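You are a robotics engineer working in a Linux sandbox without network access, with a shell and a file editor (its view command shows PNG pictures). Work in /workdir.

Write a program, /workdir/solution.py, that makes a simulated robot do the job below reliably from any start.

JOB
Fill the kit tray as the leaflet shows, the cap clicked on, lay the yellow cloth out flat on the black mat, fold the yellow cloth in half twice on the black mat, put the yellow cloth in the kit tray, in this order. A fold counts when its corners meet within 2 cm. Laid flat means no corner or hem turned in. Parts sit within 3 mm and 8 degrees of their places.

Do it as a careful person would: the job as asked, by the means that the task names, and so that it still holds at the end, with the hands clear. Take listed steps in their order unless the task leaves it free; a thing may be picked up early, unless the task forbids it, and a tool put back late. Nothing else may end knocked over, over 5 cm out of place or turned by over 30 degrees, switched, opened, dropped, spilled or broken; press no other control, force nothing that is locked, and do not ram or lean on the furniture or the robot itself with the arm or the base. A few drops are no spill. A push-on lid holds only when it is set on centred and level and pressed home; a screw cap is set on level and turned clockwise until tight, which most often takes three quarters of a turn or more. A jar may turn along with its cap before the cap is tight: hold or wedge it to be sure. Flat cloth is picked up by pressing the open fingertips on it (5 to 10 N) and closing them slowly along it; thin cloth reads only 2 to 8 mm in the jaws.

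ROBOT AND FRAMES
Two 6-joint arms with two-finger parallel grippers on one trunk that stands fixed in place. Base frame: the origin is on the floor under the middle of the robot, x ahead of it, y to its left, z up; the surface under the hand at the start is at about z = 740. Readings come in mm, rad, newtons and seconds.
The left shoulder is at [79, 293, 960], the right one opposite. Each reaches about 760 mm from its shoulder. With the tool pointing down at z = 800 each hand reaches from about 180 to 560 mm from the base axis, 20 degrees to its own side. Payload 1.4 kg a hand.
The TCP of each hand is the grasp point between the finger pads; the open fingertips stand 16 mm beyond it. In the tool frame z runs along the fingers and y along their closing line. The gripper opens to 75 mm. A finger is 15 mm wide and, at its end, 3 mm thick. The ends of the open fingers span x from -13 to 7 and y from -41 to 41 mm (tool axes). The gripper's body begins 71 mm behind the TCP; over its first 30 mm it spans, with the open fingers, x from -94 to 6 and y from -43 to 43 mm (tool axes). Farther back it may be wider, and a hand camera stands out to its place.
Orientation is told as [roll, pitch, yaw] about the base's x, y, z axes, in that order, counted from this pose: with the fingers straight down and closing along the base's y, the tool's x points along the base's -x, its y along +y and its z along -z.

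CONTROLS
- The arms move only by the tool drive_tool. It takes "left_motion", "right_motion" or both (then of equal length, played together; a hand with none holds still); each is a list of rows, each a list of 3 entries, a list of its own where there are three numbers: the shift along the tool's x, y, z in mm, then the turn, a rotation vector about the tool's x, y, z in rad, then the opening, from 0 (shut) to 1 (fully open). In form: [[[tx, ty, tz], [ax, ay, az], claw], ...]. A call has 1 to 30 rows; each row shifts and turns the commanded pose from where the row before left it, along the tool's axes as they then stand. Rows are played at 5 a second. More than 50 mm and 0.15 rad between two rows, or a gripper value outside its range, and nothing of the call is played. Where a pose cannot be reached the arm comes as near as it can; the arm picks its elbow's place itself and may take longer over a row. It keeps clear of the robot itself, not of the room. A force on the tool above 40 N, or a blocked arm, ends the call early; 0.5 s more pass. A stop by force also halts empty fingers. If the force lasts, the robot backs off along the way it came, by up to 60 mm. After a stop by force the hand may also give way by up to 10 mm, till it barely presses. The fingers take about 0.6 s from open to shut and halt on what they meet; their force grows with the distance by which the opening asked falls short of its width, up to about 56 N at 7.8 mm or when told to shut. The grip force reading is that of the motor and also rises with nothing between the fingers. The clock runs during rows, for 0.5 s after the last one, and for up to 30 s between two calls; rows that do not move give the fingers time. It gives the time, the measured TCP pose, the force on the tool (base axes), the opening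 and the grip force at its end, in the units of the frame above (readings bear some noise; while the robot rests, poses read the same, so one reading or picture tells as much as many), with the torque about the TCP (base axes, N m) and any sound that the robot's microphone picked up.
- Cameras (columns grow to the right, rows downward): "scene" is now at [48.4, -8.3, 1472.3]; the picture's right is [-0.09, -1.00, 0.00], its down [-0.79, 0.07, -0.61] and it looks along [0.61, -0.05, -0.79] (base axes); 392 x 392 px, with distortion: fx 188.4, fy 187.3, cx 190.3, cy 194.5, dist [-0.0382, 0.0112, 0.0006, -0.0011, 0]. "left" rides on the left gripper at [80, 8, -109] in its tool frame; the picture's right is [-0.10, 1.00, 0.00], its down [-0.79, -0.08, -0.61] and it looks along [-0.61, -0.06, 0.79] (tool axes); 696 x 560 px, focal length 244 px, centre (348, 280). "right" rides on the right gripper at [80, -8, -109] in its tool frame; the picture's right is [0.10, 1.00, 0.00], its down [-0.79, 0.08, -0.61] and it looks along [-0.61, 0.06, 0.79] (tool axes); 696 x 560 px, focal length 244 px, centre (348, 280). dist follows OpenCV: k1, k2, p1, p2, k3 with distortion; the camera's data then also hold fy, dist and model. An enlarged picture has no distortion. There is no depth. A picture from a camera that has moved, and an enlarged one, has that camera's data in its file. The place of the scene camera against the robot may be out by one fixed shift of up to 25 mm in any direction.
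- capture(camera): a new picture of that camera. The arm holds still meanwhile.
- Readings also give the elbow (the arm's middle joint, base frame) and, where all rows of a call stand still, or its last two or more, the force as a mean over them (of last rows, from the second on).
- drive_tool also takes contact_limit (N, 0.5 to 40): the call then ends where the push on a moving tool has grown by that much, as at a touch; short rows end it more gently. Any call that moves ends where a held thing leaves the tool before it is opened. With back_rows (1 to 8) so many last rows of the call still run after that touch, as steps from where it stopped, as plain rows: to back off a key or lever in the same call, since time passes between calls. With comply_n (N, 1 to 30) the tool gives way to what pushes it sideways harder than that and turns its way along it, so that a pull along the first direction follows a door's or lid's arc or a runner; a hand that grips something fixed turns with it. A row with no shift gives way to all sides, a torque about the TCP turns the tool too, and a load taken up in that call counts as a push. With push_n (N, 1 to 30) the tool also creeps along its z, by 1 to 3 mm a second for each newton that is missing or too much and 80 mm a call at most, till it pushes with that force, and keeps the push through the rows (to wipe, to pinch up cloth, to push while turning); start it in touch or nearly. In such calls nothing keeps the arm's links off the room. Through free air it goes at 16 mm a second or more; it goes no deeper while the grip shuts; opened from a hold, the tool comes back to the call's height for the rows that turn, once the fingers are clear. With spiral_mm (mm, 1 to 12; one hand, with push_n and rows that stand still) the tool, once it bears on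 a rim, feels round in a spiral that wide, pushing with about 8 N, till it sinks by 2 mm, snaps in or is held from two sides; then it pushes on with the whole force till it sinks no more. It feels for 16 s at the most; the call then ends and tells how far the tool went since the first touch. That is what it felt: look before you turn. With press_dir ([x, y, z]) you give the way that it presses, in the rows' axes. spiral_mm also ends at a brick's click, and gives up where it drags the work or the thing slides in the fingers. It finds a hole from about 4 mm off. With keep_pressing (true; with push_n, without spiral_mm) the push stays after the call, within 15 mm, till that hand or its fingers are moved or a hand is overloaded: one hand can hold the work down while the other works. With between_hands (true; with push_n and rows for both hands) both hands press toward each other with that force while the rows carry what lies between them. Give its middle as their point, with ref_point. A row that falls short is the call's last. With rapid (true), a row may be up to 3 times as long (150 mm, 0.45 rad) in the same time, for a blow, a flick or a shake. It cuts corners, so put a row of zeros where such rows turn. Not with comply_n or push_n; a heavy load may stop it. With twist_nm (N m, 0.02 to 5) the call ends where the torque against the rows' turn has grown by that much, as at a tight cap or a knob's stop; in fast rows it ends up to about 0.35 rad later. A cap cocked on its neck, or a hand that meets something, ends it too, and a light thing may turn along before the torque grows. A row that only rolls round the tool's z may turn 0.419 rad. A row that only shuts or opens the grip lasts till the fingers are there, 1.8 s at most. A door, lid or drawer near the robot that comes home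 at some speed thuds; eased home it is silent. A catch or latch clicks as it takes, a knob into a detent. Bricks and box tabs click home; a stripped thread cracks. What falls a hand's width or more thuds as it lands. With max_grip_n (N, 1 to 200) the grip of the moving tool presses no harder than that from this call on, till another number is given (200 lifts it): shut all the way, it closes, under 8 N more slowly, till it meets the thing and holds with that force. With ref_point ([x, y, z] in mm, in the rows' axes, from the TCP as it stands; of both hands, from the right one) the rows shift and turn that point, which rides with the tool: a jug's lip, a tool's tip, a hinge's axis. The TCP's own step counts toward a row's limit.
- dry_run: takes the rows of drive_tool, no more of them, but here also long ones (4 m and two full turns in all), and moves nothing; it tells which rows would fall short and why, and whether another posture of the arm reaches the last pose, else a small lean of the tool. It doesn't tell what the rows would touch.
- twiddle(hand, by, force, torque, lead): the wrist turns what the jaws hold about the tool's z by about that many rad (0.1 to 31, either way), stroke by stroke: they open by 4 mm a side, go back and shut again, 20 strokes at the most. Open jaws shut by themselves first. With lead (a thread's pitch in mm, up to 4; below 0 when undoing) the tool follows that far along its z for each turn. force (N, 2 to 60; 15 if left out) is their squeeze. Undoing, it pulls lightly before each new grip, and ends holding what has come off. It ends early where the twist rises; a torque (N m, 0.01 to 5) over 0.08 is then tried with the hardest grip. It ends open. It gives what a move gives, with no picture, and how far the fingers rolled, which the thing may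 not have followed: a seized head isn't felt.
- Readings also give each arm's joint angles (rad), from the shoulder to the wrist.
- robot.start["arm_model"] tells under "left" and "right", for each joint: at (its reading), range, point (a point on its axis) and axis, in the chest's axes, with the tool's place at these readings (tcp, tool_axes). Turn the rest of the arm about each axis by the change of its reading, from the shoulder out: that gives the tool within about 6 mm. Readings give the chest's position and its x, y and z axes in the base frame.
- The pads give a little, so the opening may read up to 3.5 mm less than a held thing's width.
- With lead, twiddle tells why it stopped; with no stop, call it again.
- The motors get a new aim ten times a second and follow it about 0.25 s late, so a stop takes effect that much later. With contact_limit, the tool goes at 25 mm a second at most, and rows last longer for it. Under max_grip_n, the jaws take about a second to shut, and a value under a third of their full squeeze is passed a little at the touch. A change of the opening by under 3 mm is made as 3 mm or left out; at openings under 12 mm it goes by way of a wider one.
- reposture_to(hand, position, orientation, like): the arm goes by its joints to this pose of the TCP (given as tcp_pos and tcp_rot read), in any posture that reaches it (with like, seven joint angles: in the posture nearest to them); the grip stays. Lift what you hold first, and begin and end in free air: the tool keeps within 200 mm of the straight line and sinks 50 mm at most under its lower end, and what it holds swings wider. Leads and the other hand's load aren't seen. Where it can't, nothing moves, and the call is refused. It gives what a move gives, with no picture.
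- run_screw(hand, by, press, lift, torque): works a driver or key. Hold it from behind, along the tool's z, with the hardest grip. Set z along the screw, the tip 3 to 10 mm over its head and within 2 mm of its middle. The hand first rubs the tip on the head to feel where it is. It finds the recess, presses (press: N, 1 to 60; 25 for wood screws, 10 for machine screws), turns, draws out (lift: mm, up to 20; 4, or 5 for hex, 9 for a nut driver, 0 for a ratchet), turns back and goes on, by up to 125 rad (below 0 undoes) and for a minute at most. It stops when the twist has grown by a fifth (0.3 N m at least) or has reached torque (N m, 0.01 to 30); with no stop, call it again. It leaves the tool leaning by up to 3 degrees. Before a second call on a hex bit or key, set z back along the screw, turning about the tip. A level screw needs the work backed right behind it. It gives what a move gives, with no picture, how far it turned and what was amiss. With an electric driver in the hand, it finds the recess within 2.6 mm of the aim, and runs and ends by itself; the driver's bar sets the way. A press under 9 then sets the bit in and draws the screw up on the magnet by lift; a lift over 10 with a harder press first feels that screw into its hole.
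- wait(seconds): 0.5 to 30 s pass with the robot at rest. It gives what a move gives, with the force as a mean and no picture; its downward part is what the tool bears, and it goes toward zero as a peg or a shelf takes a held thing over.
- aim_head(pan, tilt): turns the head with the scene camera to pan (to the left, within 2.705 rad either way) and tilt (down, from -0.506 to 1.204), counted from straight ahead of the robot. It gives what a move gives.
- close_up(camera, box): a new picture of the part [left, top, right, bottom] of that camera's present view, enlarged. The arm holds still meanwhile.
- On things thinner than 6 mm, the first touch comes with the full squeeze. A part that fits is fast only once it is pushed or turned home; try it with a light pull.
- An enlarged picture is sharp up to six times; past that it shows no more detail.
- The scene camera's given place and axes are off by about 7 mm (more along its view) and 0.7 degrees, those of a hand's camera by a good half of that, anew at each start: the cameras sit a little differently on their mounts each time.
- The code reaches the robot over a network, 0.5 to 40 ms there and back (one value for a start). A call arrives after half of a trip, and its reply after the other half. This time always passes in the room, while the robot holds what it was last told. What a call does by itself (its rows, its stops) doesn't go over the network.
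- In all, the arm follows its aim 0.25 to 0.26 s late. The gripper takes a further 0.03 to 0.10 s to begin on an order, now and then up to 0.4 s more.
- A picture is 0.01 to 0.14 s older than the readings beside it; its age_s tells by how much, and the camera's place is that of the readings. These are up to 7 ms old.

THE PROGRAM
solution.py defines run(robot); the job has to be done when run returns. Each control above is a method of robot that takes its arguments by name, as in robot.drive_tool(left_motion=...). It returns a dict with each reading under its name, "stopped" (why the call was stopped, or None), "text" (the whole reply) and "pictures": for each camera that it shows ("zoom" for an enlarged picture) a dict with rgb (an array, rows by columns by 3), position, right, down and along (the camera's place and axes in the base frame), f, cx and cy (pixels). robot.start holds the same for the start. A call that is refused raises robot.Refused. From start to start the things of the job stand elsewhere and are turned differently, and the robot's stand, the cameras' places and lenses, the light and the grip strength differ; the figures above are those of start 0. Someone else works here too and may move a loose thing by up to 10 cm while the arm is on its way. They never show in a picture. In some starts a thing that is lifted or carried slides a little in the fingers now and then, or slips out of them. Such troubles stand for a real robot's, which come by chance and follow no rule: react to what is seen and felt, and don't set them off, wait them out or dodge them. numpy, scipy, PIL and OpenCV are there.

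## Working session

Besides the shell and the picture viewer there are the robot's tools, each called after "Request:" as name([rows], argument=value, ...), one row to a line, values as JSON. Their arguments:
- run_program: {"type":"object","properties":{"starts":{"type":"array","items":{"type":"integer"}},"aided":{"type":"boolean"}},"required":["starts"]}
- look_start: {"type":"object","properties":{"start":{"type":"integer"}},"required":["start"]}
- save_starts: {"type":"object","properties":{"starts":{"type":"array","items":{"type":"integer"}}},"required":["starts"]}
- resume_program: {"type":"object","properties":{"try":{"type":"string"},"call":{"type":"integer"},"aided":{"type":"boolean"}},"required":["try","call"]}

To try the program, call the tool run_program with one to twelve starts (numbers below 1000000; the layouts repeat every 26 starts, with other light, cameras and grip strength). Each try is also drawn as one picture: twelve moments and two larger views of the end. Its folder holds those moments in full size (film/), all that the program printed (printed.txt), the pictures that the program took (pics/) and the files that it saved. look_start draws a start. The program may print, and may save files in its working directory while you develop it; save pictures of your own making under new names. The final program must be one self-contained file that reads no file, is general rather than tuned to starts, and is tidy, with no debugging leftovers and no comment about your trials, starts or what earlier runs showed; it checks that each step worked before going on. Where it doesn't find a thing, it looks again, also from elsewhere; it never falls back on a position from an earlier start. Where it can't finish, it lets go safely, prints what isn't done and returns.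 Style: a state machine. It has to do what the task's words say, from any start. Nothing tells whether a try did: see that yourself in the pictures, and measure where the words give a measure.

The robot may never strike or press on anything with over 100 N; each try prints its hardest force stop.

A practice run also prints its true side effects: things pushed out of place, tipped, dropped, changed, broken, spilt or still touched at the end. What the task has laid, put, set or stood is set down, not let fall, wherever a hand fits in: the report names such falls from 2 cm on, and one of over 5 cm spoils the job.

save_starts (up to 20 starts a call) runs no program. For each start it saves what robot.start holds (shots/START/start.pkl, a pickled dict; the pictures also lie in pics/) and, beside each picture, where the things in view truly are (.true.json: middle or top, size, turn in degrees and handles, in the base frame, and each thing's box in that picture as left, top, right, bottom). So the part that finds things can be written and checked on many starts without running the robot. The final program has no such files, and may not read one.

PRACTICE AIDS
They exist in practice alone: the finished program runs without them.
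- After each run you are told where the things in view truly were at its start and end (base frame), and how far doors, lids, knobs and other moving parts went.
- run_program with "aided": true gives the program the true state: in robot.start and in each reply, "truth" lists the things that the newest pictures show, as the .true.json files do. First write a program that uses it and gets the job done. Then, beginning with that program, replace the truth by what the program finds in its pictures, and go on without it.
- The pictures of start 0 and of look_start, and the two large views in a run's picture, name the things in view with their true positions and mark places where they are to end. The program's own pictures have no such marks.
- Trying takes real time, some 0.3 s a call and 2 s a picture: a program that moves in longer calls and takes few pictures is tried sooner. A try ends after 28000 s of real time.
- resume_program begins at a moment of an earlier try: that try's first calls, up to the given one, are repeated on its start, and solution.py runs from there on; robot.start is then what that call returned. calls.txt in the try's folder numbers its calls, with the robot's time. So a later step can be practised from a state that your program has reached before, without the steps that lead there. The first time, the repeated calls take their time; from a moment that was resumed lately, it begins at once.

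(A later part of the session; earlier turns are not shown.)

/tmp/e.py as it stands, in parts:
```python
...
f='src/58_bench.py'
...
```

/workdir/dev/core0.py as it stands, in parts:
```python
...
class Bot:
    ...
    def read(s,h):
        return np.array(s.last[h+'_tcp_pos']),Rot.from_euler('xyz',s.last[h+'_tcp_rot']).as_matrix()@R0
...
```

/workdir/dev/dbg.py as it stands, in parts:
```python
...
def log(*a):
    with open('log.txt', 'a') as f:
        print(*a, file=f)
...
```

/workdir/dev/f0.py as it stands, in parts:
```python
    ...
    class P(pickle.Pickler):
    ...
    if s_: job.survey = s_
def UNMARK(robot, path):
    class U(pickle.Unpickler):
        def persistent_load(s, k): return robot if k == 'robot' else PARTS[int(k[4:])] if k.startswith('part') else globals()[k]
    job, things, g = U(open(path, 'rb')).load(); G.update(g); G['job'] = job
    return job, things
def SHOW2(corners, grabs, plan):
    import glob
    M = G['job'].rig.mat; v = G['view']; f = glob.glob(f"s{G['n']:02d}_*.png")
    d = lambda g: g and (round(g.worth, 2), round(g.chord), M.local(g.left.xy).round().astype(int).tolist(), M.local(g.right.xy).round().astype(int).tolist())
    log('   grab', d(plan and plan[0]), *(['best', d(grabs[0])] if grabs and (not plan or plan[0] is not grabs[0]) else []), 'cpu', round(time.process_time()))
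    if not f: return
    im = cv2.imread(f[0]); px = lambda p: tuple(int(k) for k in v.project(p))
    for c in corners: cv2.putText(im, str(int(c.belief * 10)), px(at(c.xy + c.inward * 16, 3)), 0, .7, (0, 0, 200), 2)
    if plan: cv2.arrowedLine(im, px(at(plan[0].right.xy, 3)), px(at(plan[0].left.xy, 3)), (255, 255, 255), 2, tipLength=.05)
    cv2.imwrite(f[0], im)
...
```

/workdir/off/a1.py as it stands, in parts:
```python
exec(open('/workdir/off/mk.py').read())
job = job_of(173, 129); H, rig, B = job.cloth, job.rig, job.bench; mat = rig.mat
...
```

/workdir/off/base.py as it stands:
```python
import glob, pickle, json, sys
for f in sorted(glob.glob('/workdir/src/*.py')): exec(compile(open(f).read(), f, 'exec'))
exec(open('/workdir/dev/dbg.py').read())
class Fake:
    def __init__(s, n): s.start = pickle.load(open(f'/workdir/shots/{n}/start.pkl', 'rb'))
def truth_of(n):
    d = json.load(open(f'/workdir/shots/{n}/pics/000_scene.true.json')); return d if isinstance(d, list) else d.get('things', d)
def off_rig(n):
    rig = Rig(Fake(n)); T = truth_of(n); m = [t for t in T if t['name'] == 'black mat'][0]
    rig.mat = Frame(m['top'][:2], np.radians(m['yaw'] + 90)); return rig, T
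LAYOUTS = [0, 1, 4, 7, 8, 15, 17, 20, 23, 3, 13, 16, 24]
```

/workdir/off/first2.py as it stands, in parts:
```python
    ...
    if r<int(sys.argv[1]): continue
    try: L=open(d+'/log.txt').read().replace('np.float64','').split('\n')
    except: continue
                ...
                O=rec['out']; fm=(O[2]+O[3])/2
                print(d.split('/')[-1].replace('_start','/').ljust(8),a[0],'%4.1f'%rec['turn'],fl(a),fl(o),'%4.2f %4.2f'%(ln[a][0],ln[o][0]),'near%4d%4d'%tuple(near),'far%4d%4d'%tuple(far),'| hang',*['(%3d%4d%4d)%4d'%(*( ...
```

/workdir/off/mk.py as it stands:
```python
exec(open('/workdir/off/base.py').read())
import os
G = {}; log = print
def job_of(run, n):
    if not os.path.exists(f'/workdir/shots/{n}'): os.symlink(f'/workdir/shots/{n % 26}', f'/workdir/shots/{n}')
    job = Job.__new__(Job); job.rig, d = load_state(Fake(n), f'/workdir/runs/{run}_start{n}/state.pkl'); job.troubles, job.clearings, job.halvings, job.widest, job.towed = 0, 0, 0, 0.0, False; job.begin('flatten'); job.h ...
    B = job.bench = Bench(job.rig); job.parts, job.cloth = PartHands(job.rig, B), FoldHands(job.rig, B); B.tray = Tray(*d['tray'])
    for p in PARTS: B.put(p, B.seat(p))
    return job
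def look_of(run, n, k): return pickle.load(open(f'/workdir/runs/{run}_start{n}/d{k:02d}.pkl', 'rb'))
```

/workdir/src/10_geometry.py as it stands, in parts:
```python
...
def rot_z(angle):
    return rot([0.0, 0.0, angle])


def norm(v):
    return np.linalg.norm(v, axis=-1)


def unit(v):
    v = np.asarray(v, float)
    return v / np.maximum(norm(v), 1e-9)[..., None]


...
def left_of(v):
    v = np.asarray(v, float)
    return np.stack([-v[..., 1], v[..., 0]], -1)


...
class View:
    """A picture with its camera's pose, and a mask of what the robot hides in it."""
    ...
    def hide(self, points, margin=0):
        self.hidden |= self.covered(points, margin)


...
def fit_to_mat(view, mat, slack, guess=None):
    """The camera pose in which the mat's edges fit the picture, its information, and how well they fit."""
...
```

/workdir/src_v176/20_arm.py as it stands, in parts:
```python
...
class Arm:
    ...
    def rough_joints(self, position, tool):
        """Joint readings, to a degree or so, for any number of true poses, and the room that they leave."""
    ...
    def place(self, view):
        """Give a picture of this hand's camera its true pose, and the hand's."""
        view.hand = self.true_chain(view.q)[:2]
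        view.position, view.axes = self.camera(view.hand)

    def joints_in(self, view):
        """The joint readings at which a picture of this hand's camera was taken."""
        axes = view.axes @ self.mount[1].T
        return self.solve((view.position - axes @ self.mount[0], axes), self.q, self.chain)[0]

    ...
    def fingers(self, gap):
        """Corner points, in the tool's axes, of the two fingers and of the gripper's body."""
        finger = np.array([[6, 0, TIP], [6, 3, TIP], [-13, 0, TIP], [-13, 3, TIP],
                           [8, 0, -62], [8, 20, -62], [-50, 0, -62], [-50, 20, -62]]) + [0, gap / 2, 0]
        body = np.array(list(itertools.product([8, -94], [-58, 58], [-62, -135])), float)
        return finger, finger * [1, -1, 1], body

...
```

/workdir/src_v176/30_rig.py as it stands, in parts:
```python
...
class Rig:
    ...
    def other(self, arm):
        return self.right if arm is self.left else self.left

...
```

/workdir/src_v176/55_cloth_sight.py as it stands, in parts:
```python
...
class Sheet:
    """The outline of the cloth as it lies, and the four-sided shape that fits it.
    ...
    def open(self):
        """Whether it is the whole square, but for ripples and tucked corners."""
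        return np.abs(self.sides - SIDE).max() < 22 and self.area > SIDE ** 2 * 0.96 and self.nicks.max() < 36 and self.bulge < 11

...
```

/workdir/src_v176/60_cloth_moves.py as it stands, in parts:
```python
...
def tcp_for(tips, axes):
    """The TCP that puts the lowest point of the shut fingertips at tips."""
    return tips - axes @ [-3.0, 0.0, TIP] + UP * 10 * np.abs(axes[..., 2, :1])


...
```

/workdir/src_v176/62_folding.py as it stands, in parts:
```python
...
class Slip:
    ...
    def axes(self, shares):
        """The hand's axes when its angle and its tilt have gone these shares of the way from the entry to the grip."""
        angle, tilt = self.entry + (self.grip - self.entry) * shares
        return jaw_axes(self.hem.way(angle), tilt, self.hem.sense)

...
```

```bash
cd /workdir && grep -n "class View" -A32 src/10_geometry.py; cat > off/pnp.py <<'P'
exec(open('/workdir/off/mk.py').read())
import json,re,glob
src=open('/workdir/dev/f0.py').read(); exec(src[src.index('def UNMARK'):src.index('def SHOW2')])
def pic(f):
    j=json.load(open(f[:-4]+'.json')); j={k:(np.array(v) if isinstance(v,list) else v) for k,v in j.items()}; j['rgb']=cv2.imread(f)[...,::-1].copy(); return j
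for d in sorted(glob.glob('/workdir/runs/17[4-7]_start*')):
    if not os.path.exists(d+'/mark_pinned.pkl'): continue
    L=open(d+'/log.txt').read().replace('np.float64','')
    if L.count('STATE halve')!=1: continue
    try: job,th=UNMARK(None,d+'/mark_pinned.pkl')
    except Exception as e: print(d,e); continue
    plan=th['plan']; rig=job.rig; H=job.cloth
    n=int(re.findall(r'MARK pinned call \+ (\d+)',L)[0])
    tf={a:np.array(eval(b)) for a,b in re.findall(r'flaps (left|right).*\n +true flaps (.*)',L)}
    if not tf: continue
    out=[]
    for arm in (plan.arm, rig.other(plan.arm)):
        fs=[f for f in sorted(glob.glob(d+f'/pics/*_{arm.name}.png'),key=lambda f:int(f.split('/')[-1].split('_')[0])) if int(f.split('/')[-1].split('_')[0])<=n]
        v=View(pic(fs[-1])); arm.q=arm.rough_joints(v.position,v.axes@arm.mount[1].T)[0] if False else arm.q
        v.q=arm.joints_in(v); arm.place(v)
        for part in arm.fingers(2): v.hide(v.hand[0]+part@v.hand[1].T,v.f*0.012)
        turns=np.vstack([np.zeros(3),np.eye(3),-np.eye(3)])*0.02
        cam,info,cnt=max((fit_to_mat(v,rig.mat,0.02,np.r_[0,0,0,t]) for t in turns),key=lambda f:f[2].sum())
        tip=v.hand[0]-tcp_for(np.zeros(3),v.hand[1]); loc=(tip-v.position)@v.axes; tip2=cam[0]+cam[1]@loc
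        y=v.hand[1][:,1]; y=y*np.sign(y[:2]@plan.hem.along); y2=cam[1]@(y@v.axes)
        out.append('%s cnt %s tip along %5.1f z %4.1f->%4.1f roll %5.1f->%5.1f'%(arm.name[0],cnt,(tip2-tip)@y,tip[2]-740,tip2[2]-740,np.degrees(y[2]),np.degrees(y2[2])))
    print(d[-12:].replace('_start','/'),' | '.join(out))
P
python3 off/pnp.py 2>&1 | tail -40
```

```text
91:class View:
92-    """A picture with its camera's pose, and a mask of what the robot hides in it."""
93-
94-    def __init__(self, picture):
95-        self.rgb = np.asarray(picture["rgb"], np.float32)
96-        self.gray = self.rgb.mean(2)
97-        self.f = float(picture["f"])
98-        self.centre = np.array([picture["cx"], picture["cy"]]) - 0.5
99-        self.position = np.array(picture["position"], float)
100-        axes = np.array([picture["right"], picture["down"], picture["along"]], float).T
101-        self.axes = Rotation.from_matrix(axes).as_matrix()
102-        self.hidden = np.zeros(self.gray.shape, np.uint8)
103-
104-    @functools.cached_property
105-    def balanced(self):
106-        """The picture without its colour cast."""
107-        rgb = self.rgb[::4, ::4].reshape(-1, 3) + 1
108-        plain = rgb[np.ptp(rgb, axis=1) < 0.35 * rgb.max(1)]
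109-        cast = np.median(plain / plain.mean(1, keepdims=True), 0) if len(plain) > len(rgb) / 5 else 1.0
110-        return (self.rgb / cast).astype(np.float32)
111-
112-    def project(self, points, pose=None):
113-        position, axes = pose or (self.position, self.axes)
114-        local = (np.asarray(points, float) - position) @ axes
115-        return self.centre + self.f * local[..., :2] / np.maximum(local[..., 2:], 1.0)
116-
117-    def rays(self, pixels):
118-        flat = (np.asarray(pixels, float) - self.centre) / self.f
119-        return unit(np.concatenate([flat, np.ones_like(flat[..., :1])], -1) @ self.axes.T)
120-
121-    def on_table(self, pixels, height=0.0):
122-        rays = self.rays(pixels)
123-        length = (TABLE_Z + height - self.position[2]) / np.minimum(rays[..., 2], -1e-3)
174/112 r cnt [17  0 16 48] tip along  -0.1 z 65.7->67.2 roll   0.4->  0.4 | l cnt [16  0  0 50] tip along   4.4 z 62.3->63.9 roll  -0.3-> -0.2
174/133 r cnt [ 0 45 44 15] tip along  -1.4 z 99.6->100.2 roll  -2.3-> -2.5 | l cnt [ 0 41 42 34] tip along  -1.1 z 131.5->130.6 roll  -7.9-> -7.7
174/137 r cnt [ 4  0 35 25] tip along   0.3 z 61.4->63.0 roll   0.1->  0.1 | l cnt [23  0 17 50] tip along  -2.5 z 63.0->62.8 roll   0.3->  0.3
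174/140 r cnt [17 46 31  0] tip along  -0.5 z 59.4->59.7 roll  -0.3-> -0.3 | l cnt [32 44 43  0] tip along   0.6 z 59.5->58.6 roll   0.4->  0.5
174/147 l cnt [13 35 36 29] tip along  -0.1 z 61.7->61.9 roll  -0.2-> -0.3 | r cnt [12 29 27 25] tip along  -1.6 z 65.7->65.2 roll  -0.4-> -0.4
174/150 r cnt [48  4  0 27] tip along   1.4 z 64.5->63.8 roll   0.6->  0.5 | l cnt [29 18  0 25] tip along   0.3 z 64.4->64.9 roll   0.0-> -0.0
175/158 l cnt [ 0 13 39 27] tip along   1.4 z 67.4->66.6 roll   0.9->  0.9 | r cnt [ 0 29 13 22] tip along  -2.0 z 60.5->61.1 roll  -0.2-> -0.4
175/160 l cnt [27 28  0 22] tip along  -0.2 z 59.7->60.1 roll   0.8->  0.6 | r cnt [47  0  0 31] tip along   2.1 z 64.2->65.0 roll   0.3->  0.5
175/161 r cnt [42 12  0 19] tip along  -0.3 z 57.3->57.0 roll   0.4->  0.4 | l cnt [42 21  0 11] tip along   1.2 z 61.8->62.1 roll   0.7->  0.5
175/171 r cnt [17  0 31 33] tip along   1.7 z 60.6->61.3 roll   0.1-> -0.1 | l cnt [24  0 10 38] tip along  -2.2 z 60.6->61.0 roll  -0.0-> -0.0
175/172 r cnt [25 35 33 16] tip along  -0.7 z 139.7->139.5 roll  14.8-> 14.6 | l cnt [24 35  2 50] tip along   1.4 z 128.7->130.0 roll  17.3-> 17.2
175/175 r cnt [42 44 38  0] tip along   1.1 z 105.7->106.0 roll  -8.4-> -8.4 | l cnt [19 32 41  5] tip along  -0.3 z 129.6->129.2 roll -23.3->-23.2
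175/178 r cnt [13  4  0 35] tip along   0.1 z 56.6->56.0 roll  -0.4-> -0.5 | l cnt [ 4 17  0 28] tip along   0.7 z 60.6->59.4 roll  -0.1-> -0.2
175/179 r cnt [ 4 50  7  0] tip along  -0.3 z 65.1->66.2 roll  -0.0-> -0.4 | l cnt [16 50 26  0] tip along  -1.2 z 60.4->61.0 roll  -0.4-> -0.5
175/181 r cnt [12 44 42 20] tip along   0.3 z 101.5->101.4 roll   2.2->  1.6 | l cnt [46 19  0  1] tip along   1.4 z 62.6->62.3 roll   0.7->  0.5
177/169 r cnt [ 9  0 22 15] tip along   1.1 z 63.7->66.2 roll   0.1-> -0.8 | l cnt [14  0  0 13] tip along  -0.5 z 67.6->66.3 roll   0.1->  0.1
177/172 r cnt [28 35 32  8] tip along   0.3 z 102.4->102.7 roll  -2.3-> -2.5 | l cnt [41 21  0 18] tip along   0.9 z 61.0->61.3 roll  -0.1-> -0.4
177/175 r cnt [39 42 25  0] tip along   0.9 z 153.1->153.3 roll  -2.0-> -2.1 | l cnt [41 21  0 12] tip along   1.7 z 52.2->51.7 roll  -0.2-> -0.2
177/178 r cnt [16  5 13 29] tip along   1.0 z 57.2->57.7 roll   0.1-> -0.1 | l cnt [ 8 12  0 33] tip along   1.0 z 60.8->60.0 roll   0.5->  0.4
177/181 r cnt [38  2  0  0] tip along  -0.6 z 61.9->61.7 roll   0.3->  0.2 | l cnt [38 23  0  0] tip along   0.4 z 59.2->57.4 roll  -0.4-> -0.6
177/182 r cnt [41  2  0 11] tip along   2.1 z 61.7->60.0 roll   0.0->  0.2 | l cnt [41  4  0  4] tip along   0.0 z 59.7->58.8 roll   0.1->  0.1
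177/186 l cnt [22  0 10 46] tip along  -0.5 z 60.9->61.1 roll   0.0->  0.1 | r cnt [ 8  0 20 42] tip along   1.7 z 62.4->62.1 roll  -0.2-> -0.2
177/189 r cnt [ 0 22  4 26] tip along  -1.7 z 60.8->61.1 roll   0.1->  0.1 | l cnt [ 0 10 41 40] tip along   2.0 z 67.2->66.6 roll   0.2->  0.2
177/199 l cnt [ 0 19 33 26] tip along  -2.2 z 58.8->58.7 roll  -0.5-> -0.3 | r cnt [10 34 41 29] tip along   0.6 z 69.0->69.2 roll  -0.1-> -0.2
```

```bash
cd /workdir && cat > off/first3.py <<'P'
exec(open('/workdir/off/mk.py').read())
import glob,re
R=[]
for d in sorted(glob.glob('/workdir/runs/17[3-9]_start*')):
    r=int(d.split('/')[-1].split('_')[0])
    try: L=open(d+'/log.txt').read().replace('np.float64','').split('\n')
    except: continue
    st='';rec=None
    for l in L:
        w=l.split()
        if not w: continue
        if w[0]=='STATE': st=w[1]
        if w[0][0]=='#': k_=int(w[0][1:])
        if w[0]=='halve': rec={'arm':w[-3],'turn':float(w[-1]),'k':k_,'along':np.array(re.findall(r'-?\d+\.\d*',l)[2:4],float)}
        if rec is None: continue
        if w[0]=='lean': rec['lean']={a:(b,c) for a,b,c in eval(l.split('lean')[1])}
        if st in('quarter','halve') and w[0] in('slip','down','out','laid','swivel','pinned') and 'near' in l:
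            v=np.array([eval(x) for x in re.findall(r'\[.*?\]',l)]); rec[w[0]]=v
            if w[0]=='out':
                s=rec['slip']; ch=(rec['out'][1]-rec['out'][0]-(s[1]-s[0])*[-1,1,0])[:2]
                k=int(ch@[7,-12]>0)
                p=rec['laid']; near=(p[k]-p[1-k])[:2]; f=(p[3]-p[2]).astype(float)
                j=int(f[0]*near[0]/12+np.clip(f[2],-2,2)>0); far=(p[2+j]-p[3-j])[:2]
                D=pickle.load(open(f"{d}/d{rec['k']:02d}.pkl",'rb')); S=Sheet(D['outline'],D['mat'][1]); C=D['C'][:,:2]
                al=unit(rot_z(-rec['turn'])[:2,:2]@rec['along']); inw=left_of(al)*(1 if rec['arm']=='right' else -1)
                def order(P):
                    Lc=(P-P.mean(0))@np.c_[inw,al]; return P[[np.argmax(Lc@q) for q in ([-1,1],[-1,-1],[1,1],[1,-1])]]
                E,T=order(S.corners),order(C)
                mid=lambda P:np.array([(P[0]+P[1])/2,(P[2]+P[3])/2])
                line=unit(np.diff(mid(T),axis=0)[0]); al=left_of(line)*np.sign(left_of(line)@al)
                e=(mid(E)-mid(T))@al; sl=3.5*(r>=177)
                shear=((T[0]-T[1])@line,(T[2]-T[3])@line)
                a=rec['arm']; o='left' if a=='right' else 'right'; ln=rec['lean']
                print(d.split('/')[-1].replace('_start','/').ljust(8),a[0],'%4.1f'%rec['turn'],'pred near%4.0f far%4.0f'%(2*(sl-e[0]),-2*e[1]),'shear%4.0f%4.0f'%shear,'len%4.0f%4.0f'%(norm(T[0]-T[1]),norm(T[2]-T[3])),'| near%4d%4d'%tuple(near),'far%4d%4d'%tuple(far),'lean %.2f %.2f'%(ln[a][0],ln[o][0]),'z',*(D['C'][:,2]-740).round().astype(int))
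P
python3 off/first3.py
```

```text
173/111  r  0.2 pred near   1 far   7 shear  -4   4 len 248 256 | near   0   7 far   8  32 lean 0.82 0.64 z 1 1 7 1
173/114  r  0.0 pred near   1 far  10 shear   4   1 len 256 254 | near   3   2 far   1  23 lean 0.65 0.82 z 1 3 1 1
173/121  l  0.2 pred near   7 far  -2 shear  -7  -3 len 248 251 | near  -1  11 far  -3   1 lean 0.46 0.77 z 1 1 1 1
173/124  r  0.4 pred near   7 far   1 shear  -3  -5 len 254 249 | near  -2   2 far  -9   6 lean 0.82 0.78 z 1 2 3 3
173/127  r  0.2 pred near   8 far   2 shear  -6  -3 len 251 251 | near -28 -33 far -28   6 lean 0.82 0.72 z 3 1 1 1
173/128  r -0.2 pred near  -0 far  -4 shear  -4  -3 len 248 252 | near  -5   0 far  -7   5 lean 0.82 0.64 z 1 4 1 1
174/112  r  0.0 pred near   2 far   3 shear   3  -5 len 256 254 | near   3   1 far   0  -1 lean 0.66 0.78 z 1 1 1 1
174/131  l  0.0 pred near   6 far   3 shear  -1  -2 len 255 254 | near   5  14 far   6  -1 lean 0.46 0.45 z 1 1 4 1
174/133  r -0.2 pred near   6 far  -3 shear  -3   1 len 252 248 | near  -3   4 far   1  -3 lean 0.82 0.23 z 3 1 4 1
174/137  r  0.0 pred near   1 far   4 shear   6   3 len 253 256 | near   8   3 far   3   4 lean 0.66 0.64 z 1 1 5 2
174/140  r  0.0 pred near  -1 far  -1 shear  -0   2 len 254 259 | near   4   4 far   6  -1 lean 0.66 0.81 z 1 1 3 1
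174/147  l  0.2 pred near   3 far  -1 shear  -5  -1 len 252 257 | near  -1   8 far  -1   1 lean 0.46 0.65 z 1 1 1 1
174/150  r  0.4 pred near   5 far   0 shear  -8  -4 len 256 249 | near  -5   4 far  -4   3 lean 0.82 0.79 z 1 1 6 1
175/158  l  0.0 pred near   6 far   6 shear  -4  -2 len 255 252 | near  -3   4 far  -3   5 lean 0.46 0.46 z 1 9 1 1
175/160  l  0.0 pred near   7 far   6 shear  -0   6 len 250 247 | near  10   8 far  17 -12 lean 0.65 0.66 z 1 1 1 1
175/161  r -0.2 pred near  -2 far  -1 shear  -9  -1 len 255 256 | near -15 -22 far -17   7 lean 0.82 0.23 z 1 1 1 1
175/171  r  0.2 pred near   5 far   3 shear   9   3 len 252 257 | near   8   4 far   4   4 lean 0.66 0.62 z 1 1 1 1
175/172  r -0.2 pred near   4 far  -3 shear  -5  -8 len 253 256 | near  -9   7 far  -8   9 lean 0.62 0.00 z 2 1 1 1
175/175  r -0.2 pred near   1 far   1 shear  -2  -0 len 255 249 | near  -5   4 far  -8   5 lean 0.82 0.45 z 1 1 1 1
175/178  r  0.0 pred near   1 far   0 shear  -1  -3 len 258 250 | near  -1   3 far  -3   1 lean 0.66 0.65 z 1 1 2 3
175/179  r  0.0 pred near  -1 far  -1 shear  -1  -3 len 257 256 | near  -1   2 far  -5  -5 lean 0.82 0.79 z 1 1 1 1
175/181  r -0.2 pred near   1 far  -6 shear -11   2 len 253 256 | near -28 -30 far -37  22 lean 0.82 0.23 z 1 1 4 4
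177/169  r -0.2 pred near   0 far   2 shear  -9   3 len 255 251 | near  -9  -2 far  -5   9 lean 0.82 0.45 z 1 1 1 1
177/172  r -0.2 pred near   1 far  -4 shear  -2  -1 len 253 253 | near  -8  -4 far  -9   9 lean 0.61 0.00 z 6 6 1 1
177/175  r -0.2 pred near   3 far   4 shear  -0   2 len 253 250 | near  -3   1 far  -5   7 lean 0.82 0.44 z 1 1 1 1
177/178  r  0.0 pred near  17 far   0 shear  -6  -4 len 253 250 | near  -1   8 far  -1   1 lean 0.66 0.65 z 1 1 1 1
177/181  r -0.2 pred near   5 far   0 shear   0   1 len 253 244 | near  -5  -1 far  -6   5 lean 0.82 0.23 z 1 1 1 1
177/182  r  0.0 pred near   9 far   6 shear  -2   1 len 251 254 | near   2   4 far   4   3 lean 0.65 0.82 z 1 1 4 1
177/186  l  0.0 pred near   9 far  -0 shear  -3   1 len 257 252 | near -15  11 far -11  12 lean 0.65 0.66 z 1 1 2 2
177/189  r  0.0 pred near   7 far   7 shear  -3  -1 len 247 258 | near  -2   3 far  -2   3 lean 0.66 0.64 z 1 1 1 1
177/199  l  0.2 pred near  11 far  -2 shear  -2  -3 len 252 254 | near  -3   2 far  -4   0 lean 0.46 0.77 z 1 1 7 1
```

```bash
cd /workdir && python3 - <<'P'
import glob,re,numpy as np
N=[];F=[]
for f in glob.glob('runs/1[5-7][0-9]_start*/log.txt'):
    for l in open(f):
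        m=re.match(r'#\d+ call \d+ area (\d+).*nicks \[(.*?)\]',l)
        if m and int(m[1])>60000: N+=[float(x) for x in m[2].split()]
        if l.startswith('   flaps'): F+=[float(x) for x in re.findall(r'\d+\.\d*',l.split('gap')[0])]
h,e=np.histogram(N,np.arange(4,48,2)); print(list(zip(e.tolist(),h.tolist())))
h,e=np.histogram(F,np.arange(78,122,2)); print(list(zip(e.tolist(),h.tolist())))
P
cat shots/0/pics/000_scene.true.json 2>/dev/null | python3 -c "
import json,sys
for t in json.load(sys.stdin) if True else []:
    if 'cloth' in str(t): print(json.dumps(t)[:900])" 2>&1 | head -5; sed -n '/^class Sheet/,$p' src/55_cloth_sight.py; sed -n 1,94p src/80_job.py
```

```text
[(4, 79), (6, 32), (8, 27), (10, 22), (12, 30), (14, 14), (16, 5), (18, 4), (20, 1), (22, 2), (24, 0), (26, 4), (28, 1), (30, 1), (32, 0), (34, 1), (36, 0), (38, 1), (40, 0), (42, 0), (44, 0)]
[(78, 1), (80, 1), (82, 0), (84, 0), (86, 3), (88, 0), (90, 5), (92, 4), (94, 4), (96, 5), (98, 5), (100, 9), (102, 3), (104, 7), (106, 11), (108, 15), (110, 33), (112, 30), (114, 31), (116, 5), (118, 2)]
class Sheet:
    """The outline of the cloth as it lies, and the four-sided shape that fits it.

    Seen along the heading nearest to yaw, the corners are far left, near left, near right and far right."""

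    def __init__(self, outline, yaw=0.0):
        self.outline, self.area = outline, area(outline)
        centre, _, angle = cv2.minAreaRect(outline.astype(np.float32))
        frame = Frame(centre, yaw + wrap(4 * (np.radians(angle) - yaw)) / 4)
        self.tips = (frame.local(outline) @ box_corners([1, 1]).T).argmax(0)
        lines = []
        for first, last in zip(self.tips, np.roll(self.tips, -1)):
            count = max((last - first) % len(outline), 12)
            points = outline[(first + np.arange(count // 10, count - count // 10)) % len(outline)]
            fit = cv2.fitLine(points.astype(np.float32), cv2.DIST_HUBER, 1.0, 0.01, 0.01).ravel().astype(float)
            along = fit[:2] * np.sign(fit[:2] @ (points[-1] - points[0]))
            lines.append((fit[2:] + left_of(along) * OUTLINE_BLUR, along))
        self.corners = np.array([a + u * cross2(b - a, v) / max(cross2(u, v), 0.3)
                                 for (a, u), (b, v) in zip(lines[-1:] + lines, lines)])
        self.centre = self.corners.mean(0)
        self.edges = np.roll(self.corners, -1, 0) - self.corners
        self.sides = norm(self.edges)
        self.diagonals = norm(self.corners[:2] - self.corners[2:])
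        self.frame = Frame(self.centre, heading(self.edges[2] - self.edges[0] + left_of(self.edges[1] - self.edges[3])))
        self.half = np.array([self.sides[::2].mean(), self.sides[1::2].mean()]) / 2
        self.nicks = np.array([norm(outline - corner).min() for corner in self.corners])
        misses = np.abs(np.min(cross2(unit(self.edges), outline[:, None] - self.corners), 1) + OUTLINE_BLUR)
        self.bulge = misses[(norm(outline[:, None] - self.corners) > 1.5 * self.nicks + 15).all(1)].max(initial=0)
        sharp = norm(outline[(self.tips + 10) % len(outline)] - outline[self.tips - 10]) < 16.8
        self.nicks[sharp & (self.nicks < 12)] *= 0.4

    @property
    def open(self):
        """Whether it is the whole square, but for ripples and tucked corners."""
        return np.abs(self.sides - SIDE).max() < 22 and self.area > SIDE ** 2 * 0.96 and self.nicks.max() < 36 and self.bulge < 11

    @property
    def flat(self):
        """Whether it is the whole square, with no corner or hem turned in."""
        return (self.open and np.abs(self.sides - SIDE - 2).max() < 7 and np.ptp(self.diagonals) < 8
                and self.nicks.max() < 5 and self.bulge < 7)

    @property
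    def quartered(self):
        """Whether it is folded twice, with the corners meeting."""
        return np.abs(self.half - 65).max() < 12 and 14000 < self.area < 20500 and self.nicks.max() < 13

    @property
    def packed(self):
        """Whether it still is that pad, allowing for the sag that it gets in being carried."""
        return np.abs(self.sides - 117).max() < 26 and 13500 < self.area < 19200 and self.nicks.max() < 15


# ---------------------------------------------------------------- the job, as a state machine

class Job:
    """Each state is a method that does one step, checks it, and names the next state."""

    STEPS = 160             # how many steps the job may take
    PATIENCE = 12           # how many of them may go wrong in a row

    def __init__(self, robot):
        self.rig = Rig(robot)
        self.bench = self.parts = self.cloth = self.home = self.stand = None
        self.sheet = self.fold = self.facing = self.nick = None
        self.troubles, self.clearings, self.halvings, self.widest, self.towed = 0, 0, 0, 0.0, False
        self.begin("flatten")

    def run(self, state="calibrate"):
        reason = "it takes too many steps"
        for _ in range(self.STEPS):
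            log('STATE', state, self.rig.reply["clock"], round(time.process_time()), round(time.time() - G.setdefault('t0', time.time())))
            try:
                following = getattr(self, state)()
                self.troubles *= state in ("survey", "flatten")
            except Exception as trouble:
                log('TROUBLE', trouble, *([] if isinstance(trouble, Trouble) else [__import__('traceback').format_exc()[-600:]]))
                following, self.troubles = "survey" if self.bench else "calibrate", self.troubles + 1
                self.rig.variety += 0.3
                    self.let_go()
                if self.troubles >= self.PATIENCE:
                    reason = trouble
                    break
            state = following
            if state == "done":
                return
            self.let_go()
        print(f"Stopped in the step '{state}', as {reason}. Not done: {', '.join(self.left_to_do())}.")

    def left_to_do(self):
        steps = [f"putting the {part.name} in its place" for part in PARTS if not (self.bench and self.bench.seated(part))]
        steps += ["laying the cloth out flat", "folding it twice"] * (self.stage == "flatten")
        return steps + ["putting the cloth in the tray"]

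    def let_go(self):
        """Set down what the hands hold, and take them out of the way."""
        rig = self.rig
        if self.cloth is not None:
            self.cloth.let_go()
        for arm in rig.arms:
            arm.relax()
            if len(arm.load) and not (arm.gap > 12 and self.parts.put_aside(arm)):
                self.parts.release(arm)
        rig.park(*rig.arms)

    def calibrate(self):
        rig = self.rig
        rig.park(*rig.arms)
        rig.locate_mat()
        for arm in rig.arms:
            rig.locate_fingers(arm)
            rig.calibrate(arm)
            rig.park(arm)
        self.bench = Bench(rig)
        self.parts, self.cloth = PartHands(rig, self.bench), FoldHands(rig, self.bench)
        return "survey"

    def survey(self):
        """Look where the tray and the loose parts are now."""
        bench = self.bench
        self.rig.park(*self.rig.arms)
        if not bench.look_at_tray() or not bench.look_at_cloth():
            raise Trouble("the tray or the cloth is not in view")
        bench.check_seats()
        missing = bench.look_for([part for part in PARTS if not bench.seated(part)])
        if missing and self.troubles and self.clearings < 2:
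            return "clear"
        if missing:
            raise Trouble(f"the {missing[0].name} is not in view")
        loose = [part for part in PARTS if not bench.seated(part)]
        if not loose:
            if self.home and bench.tray.is_at(self.home):
                self.home = None
            return self.stage if bench.tray.is_at(self.tray_place()) else "place_tray"
        if self.crowded(loose[0]) and self.clearings < 2:
            return "clear"
        return "fetch_tray" if max(self.parts.seat_cost(part, bench.tray) for part in loose) > 0.65 else "fill"

    def crowded(self, part):
        """Whether the cloth lies so near the part that a finger would catch it."""
        xy = self.bench.poses[part][0][:2]
        return cv2.pointPolygonTest(self.bench.cloth.astype(np.float32), tuple(xy), True) > -part.radius - 8
```

```bash
cd /workdir && python3 - <<'P'
import cv2, numpy as np, glob
rows=[]
for s,ks in ((161,range(2,12)),(174,range(3,13))):
    ims=[]
    for k in ks:
        f=glob.glob(f'runs/177_start{s}/s{k:02d}*.png')[0]; im=cv2.resize(cv2.imread(f),(280,280),interpolation=cv2.INTER_AREA); cv2.putText(im,f'{s} {k}',(2,14),0,.5,(0,0,255),1); ims.append(im)
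    rows+=[np.hstack(ims[:5]),np.hstack(ims[5:])]
cv2.imwrite('view/a.png',np.vstack(rows))
P
```

```text
(no output)
```

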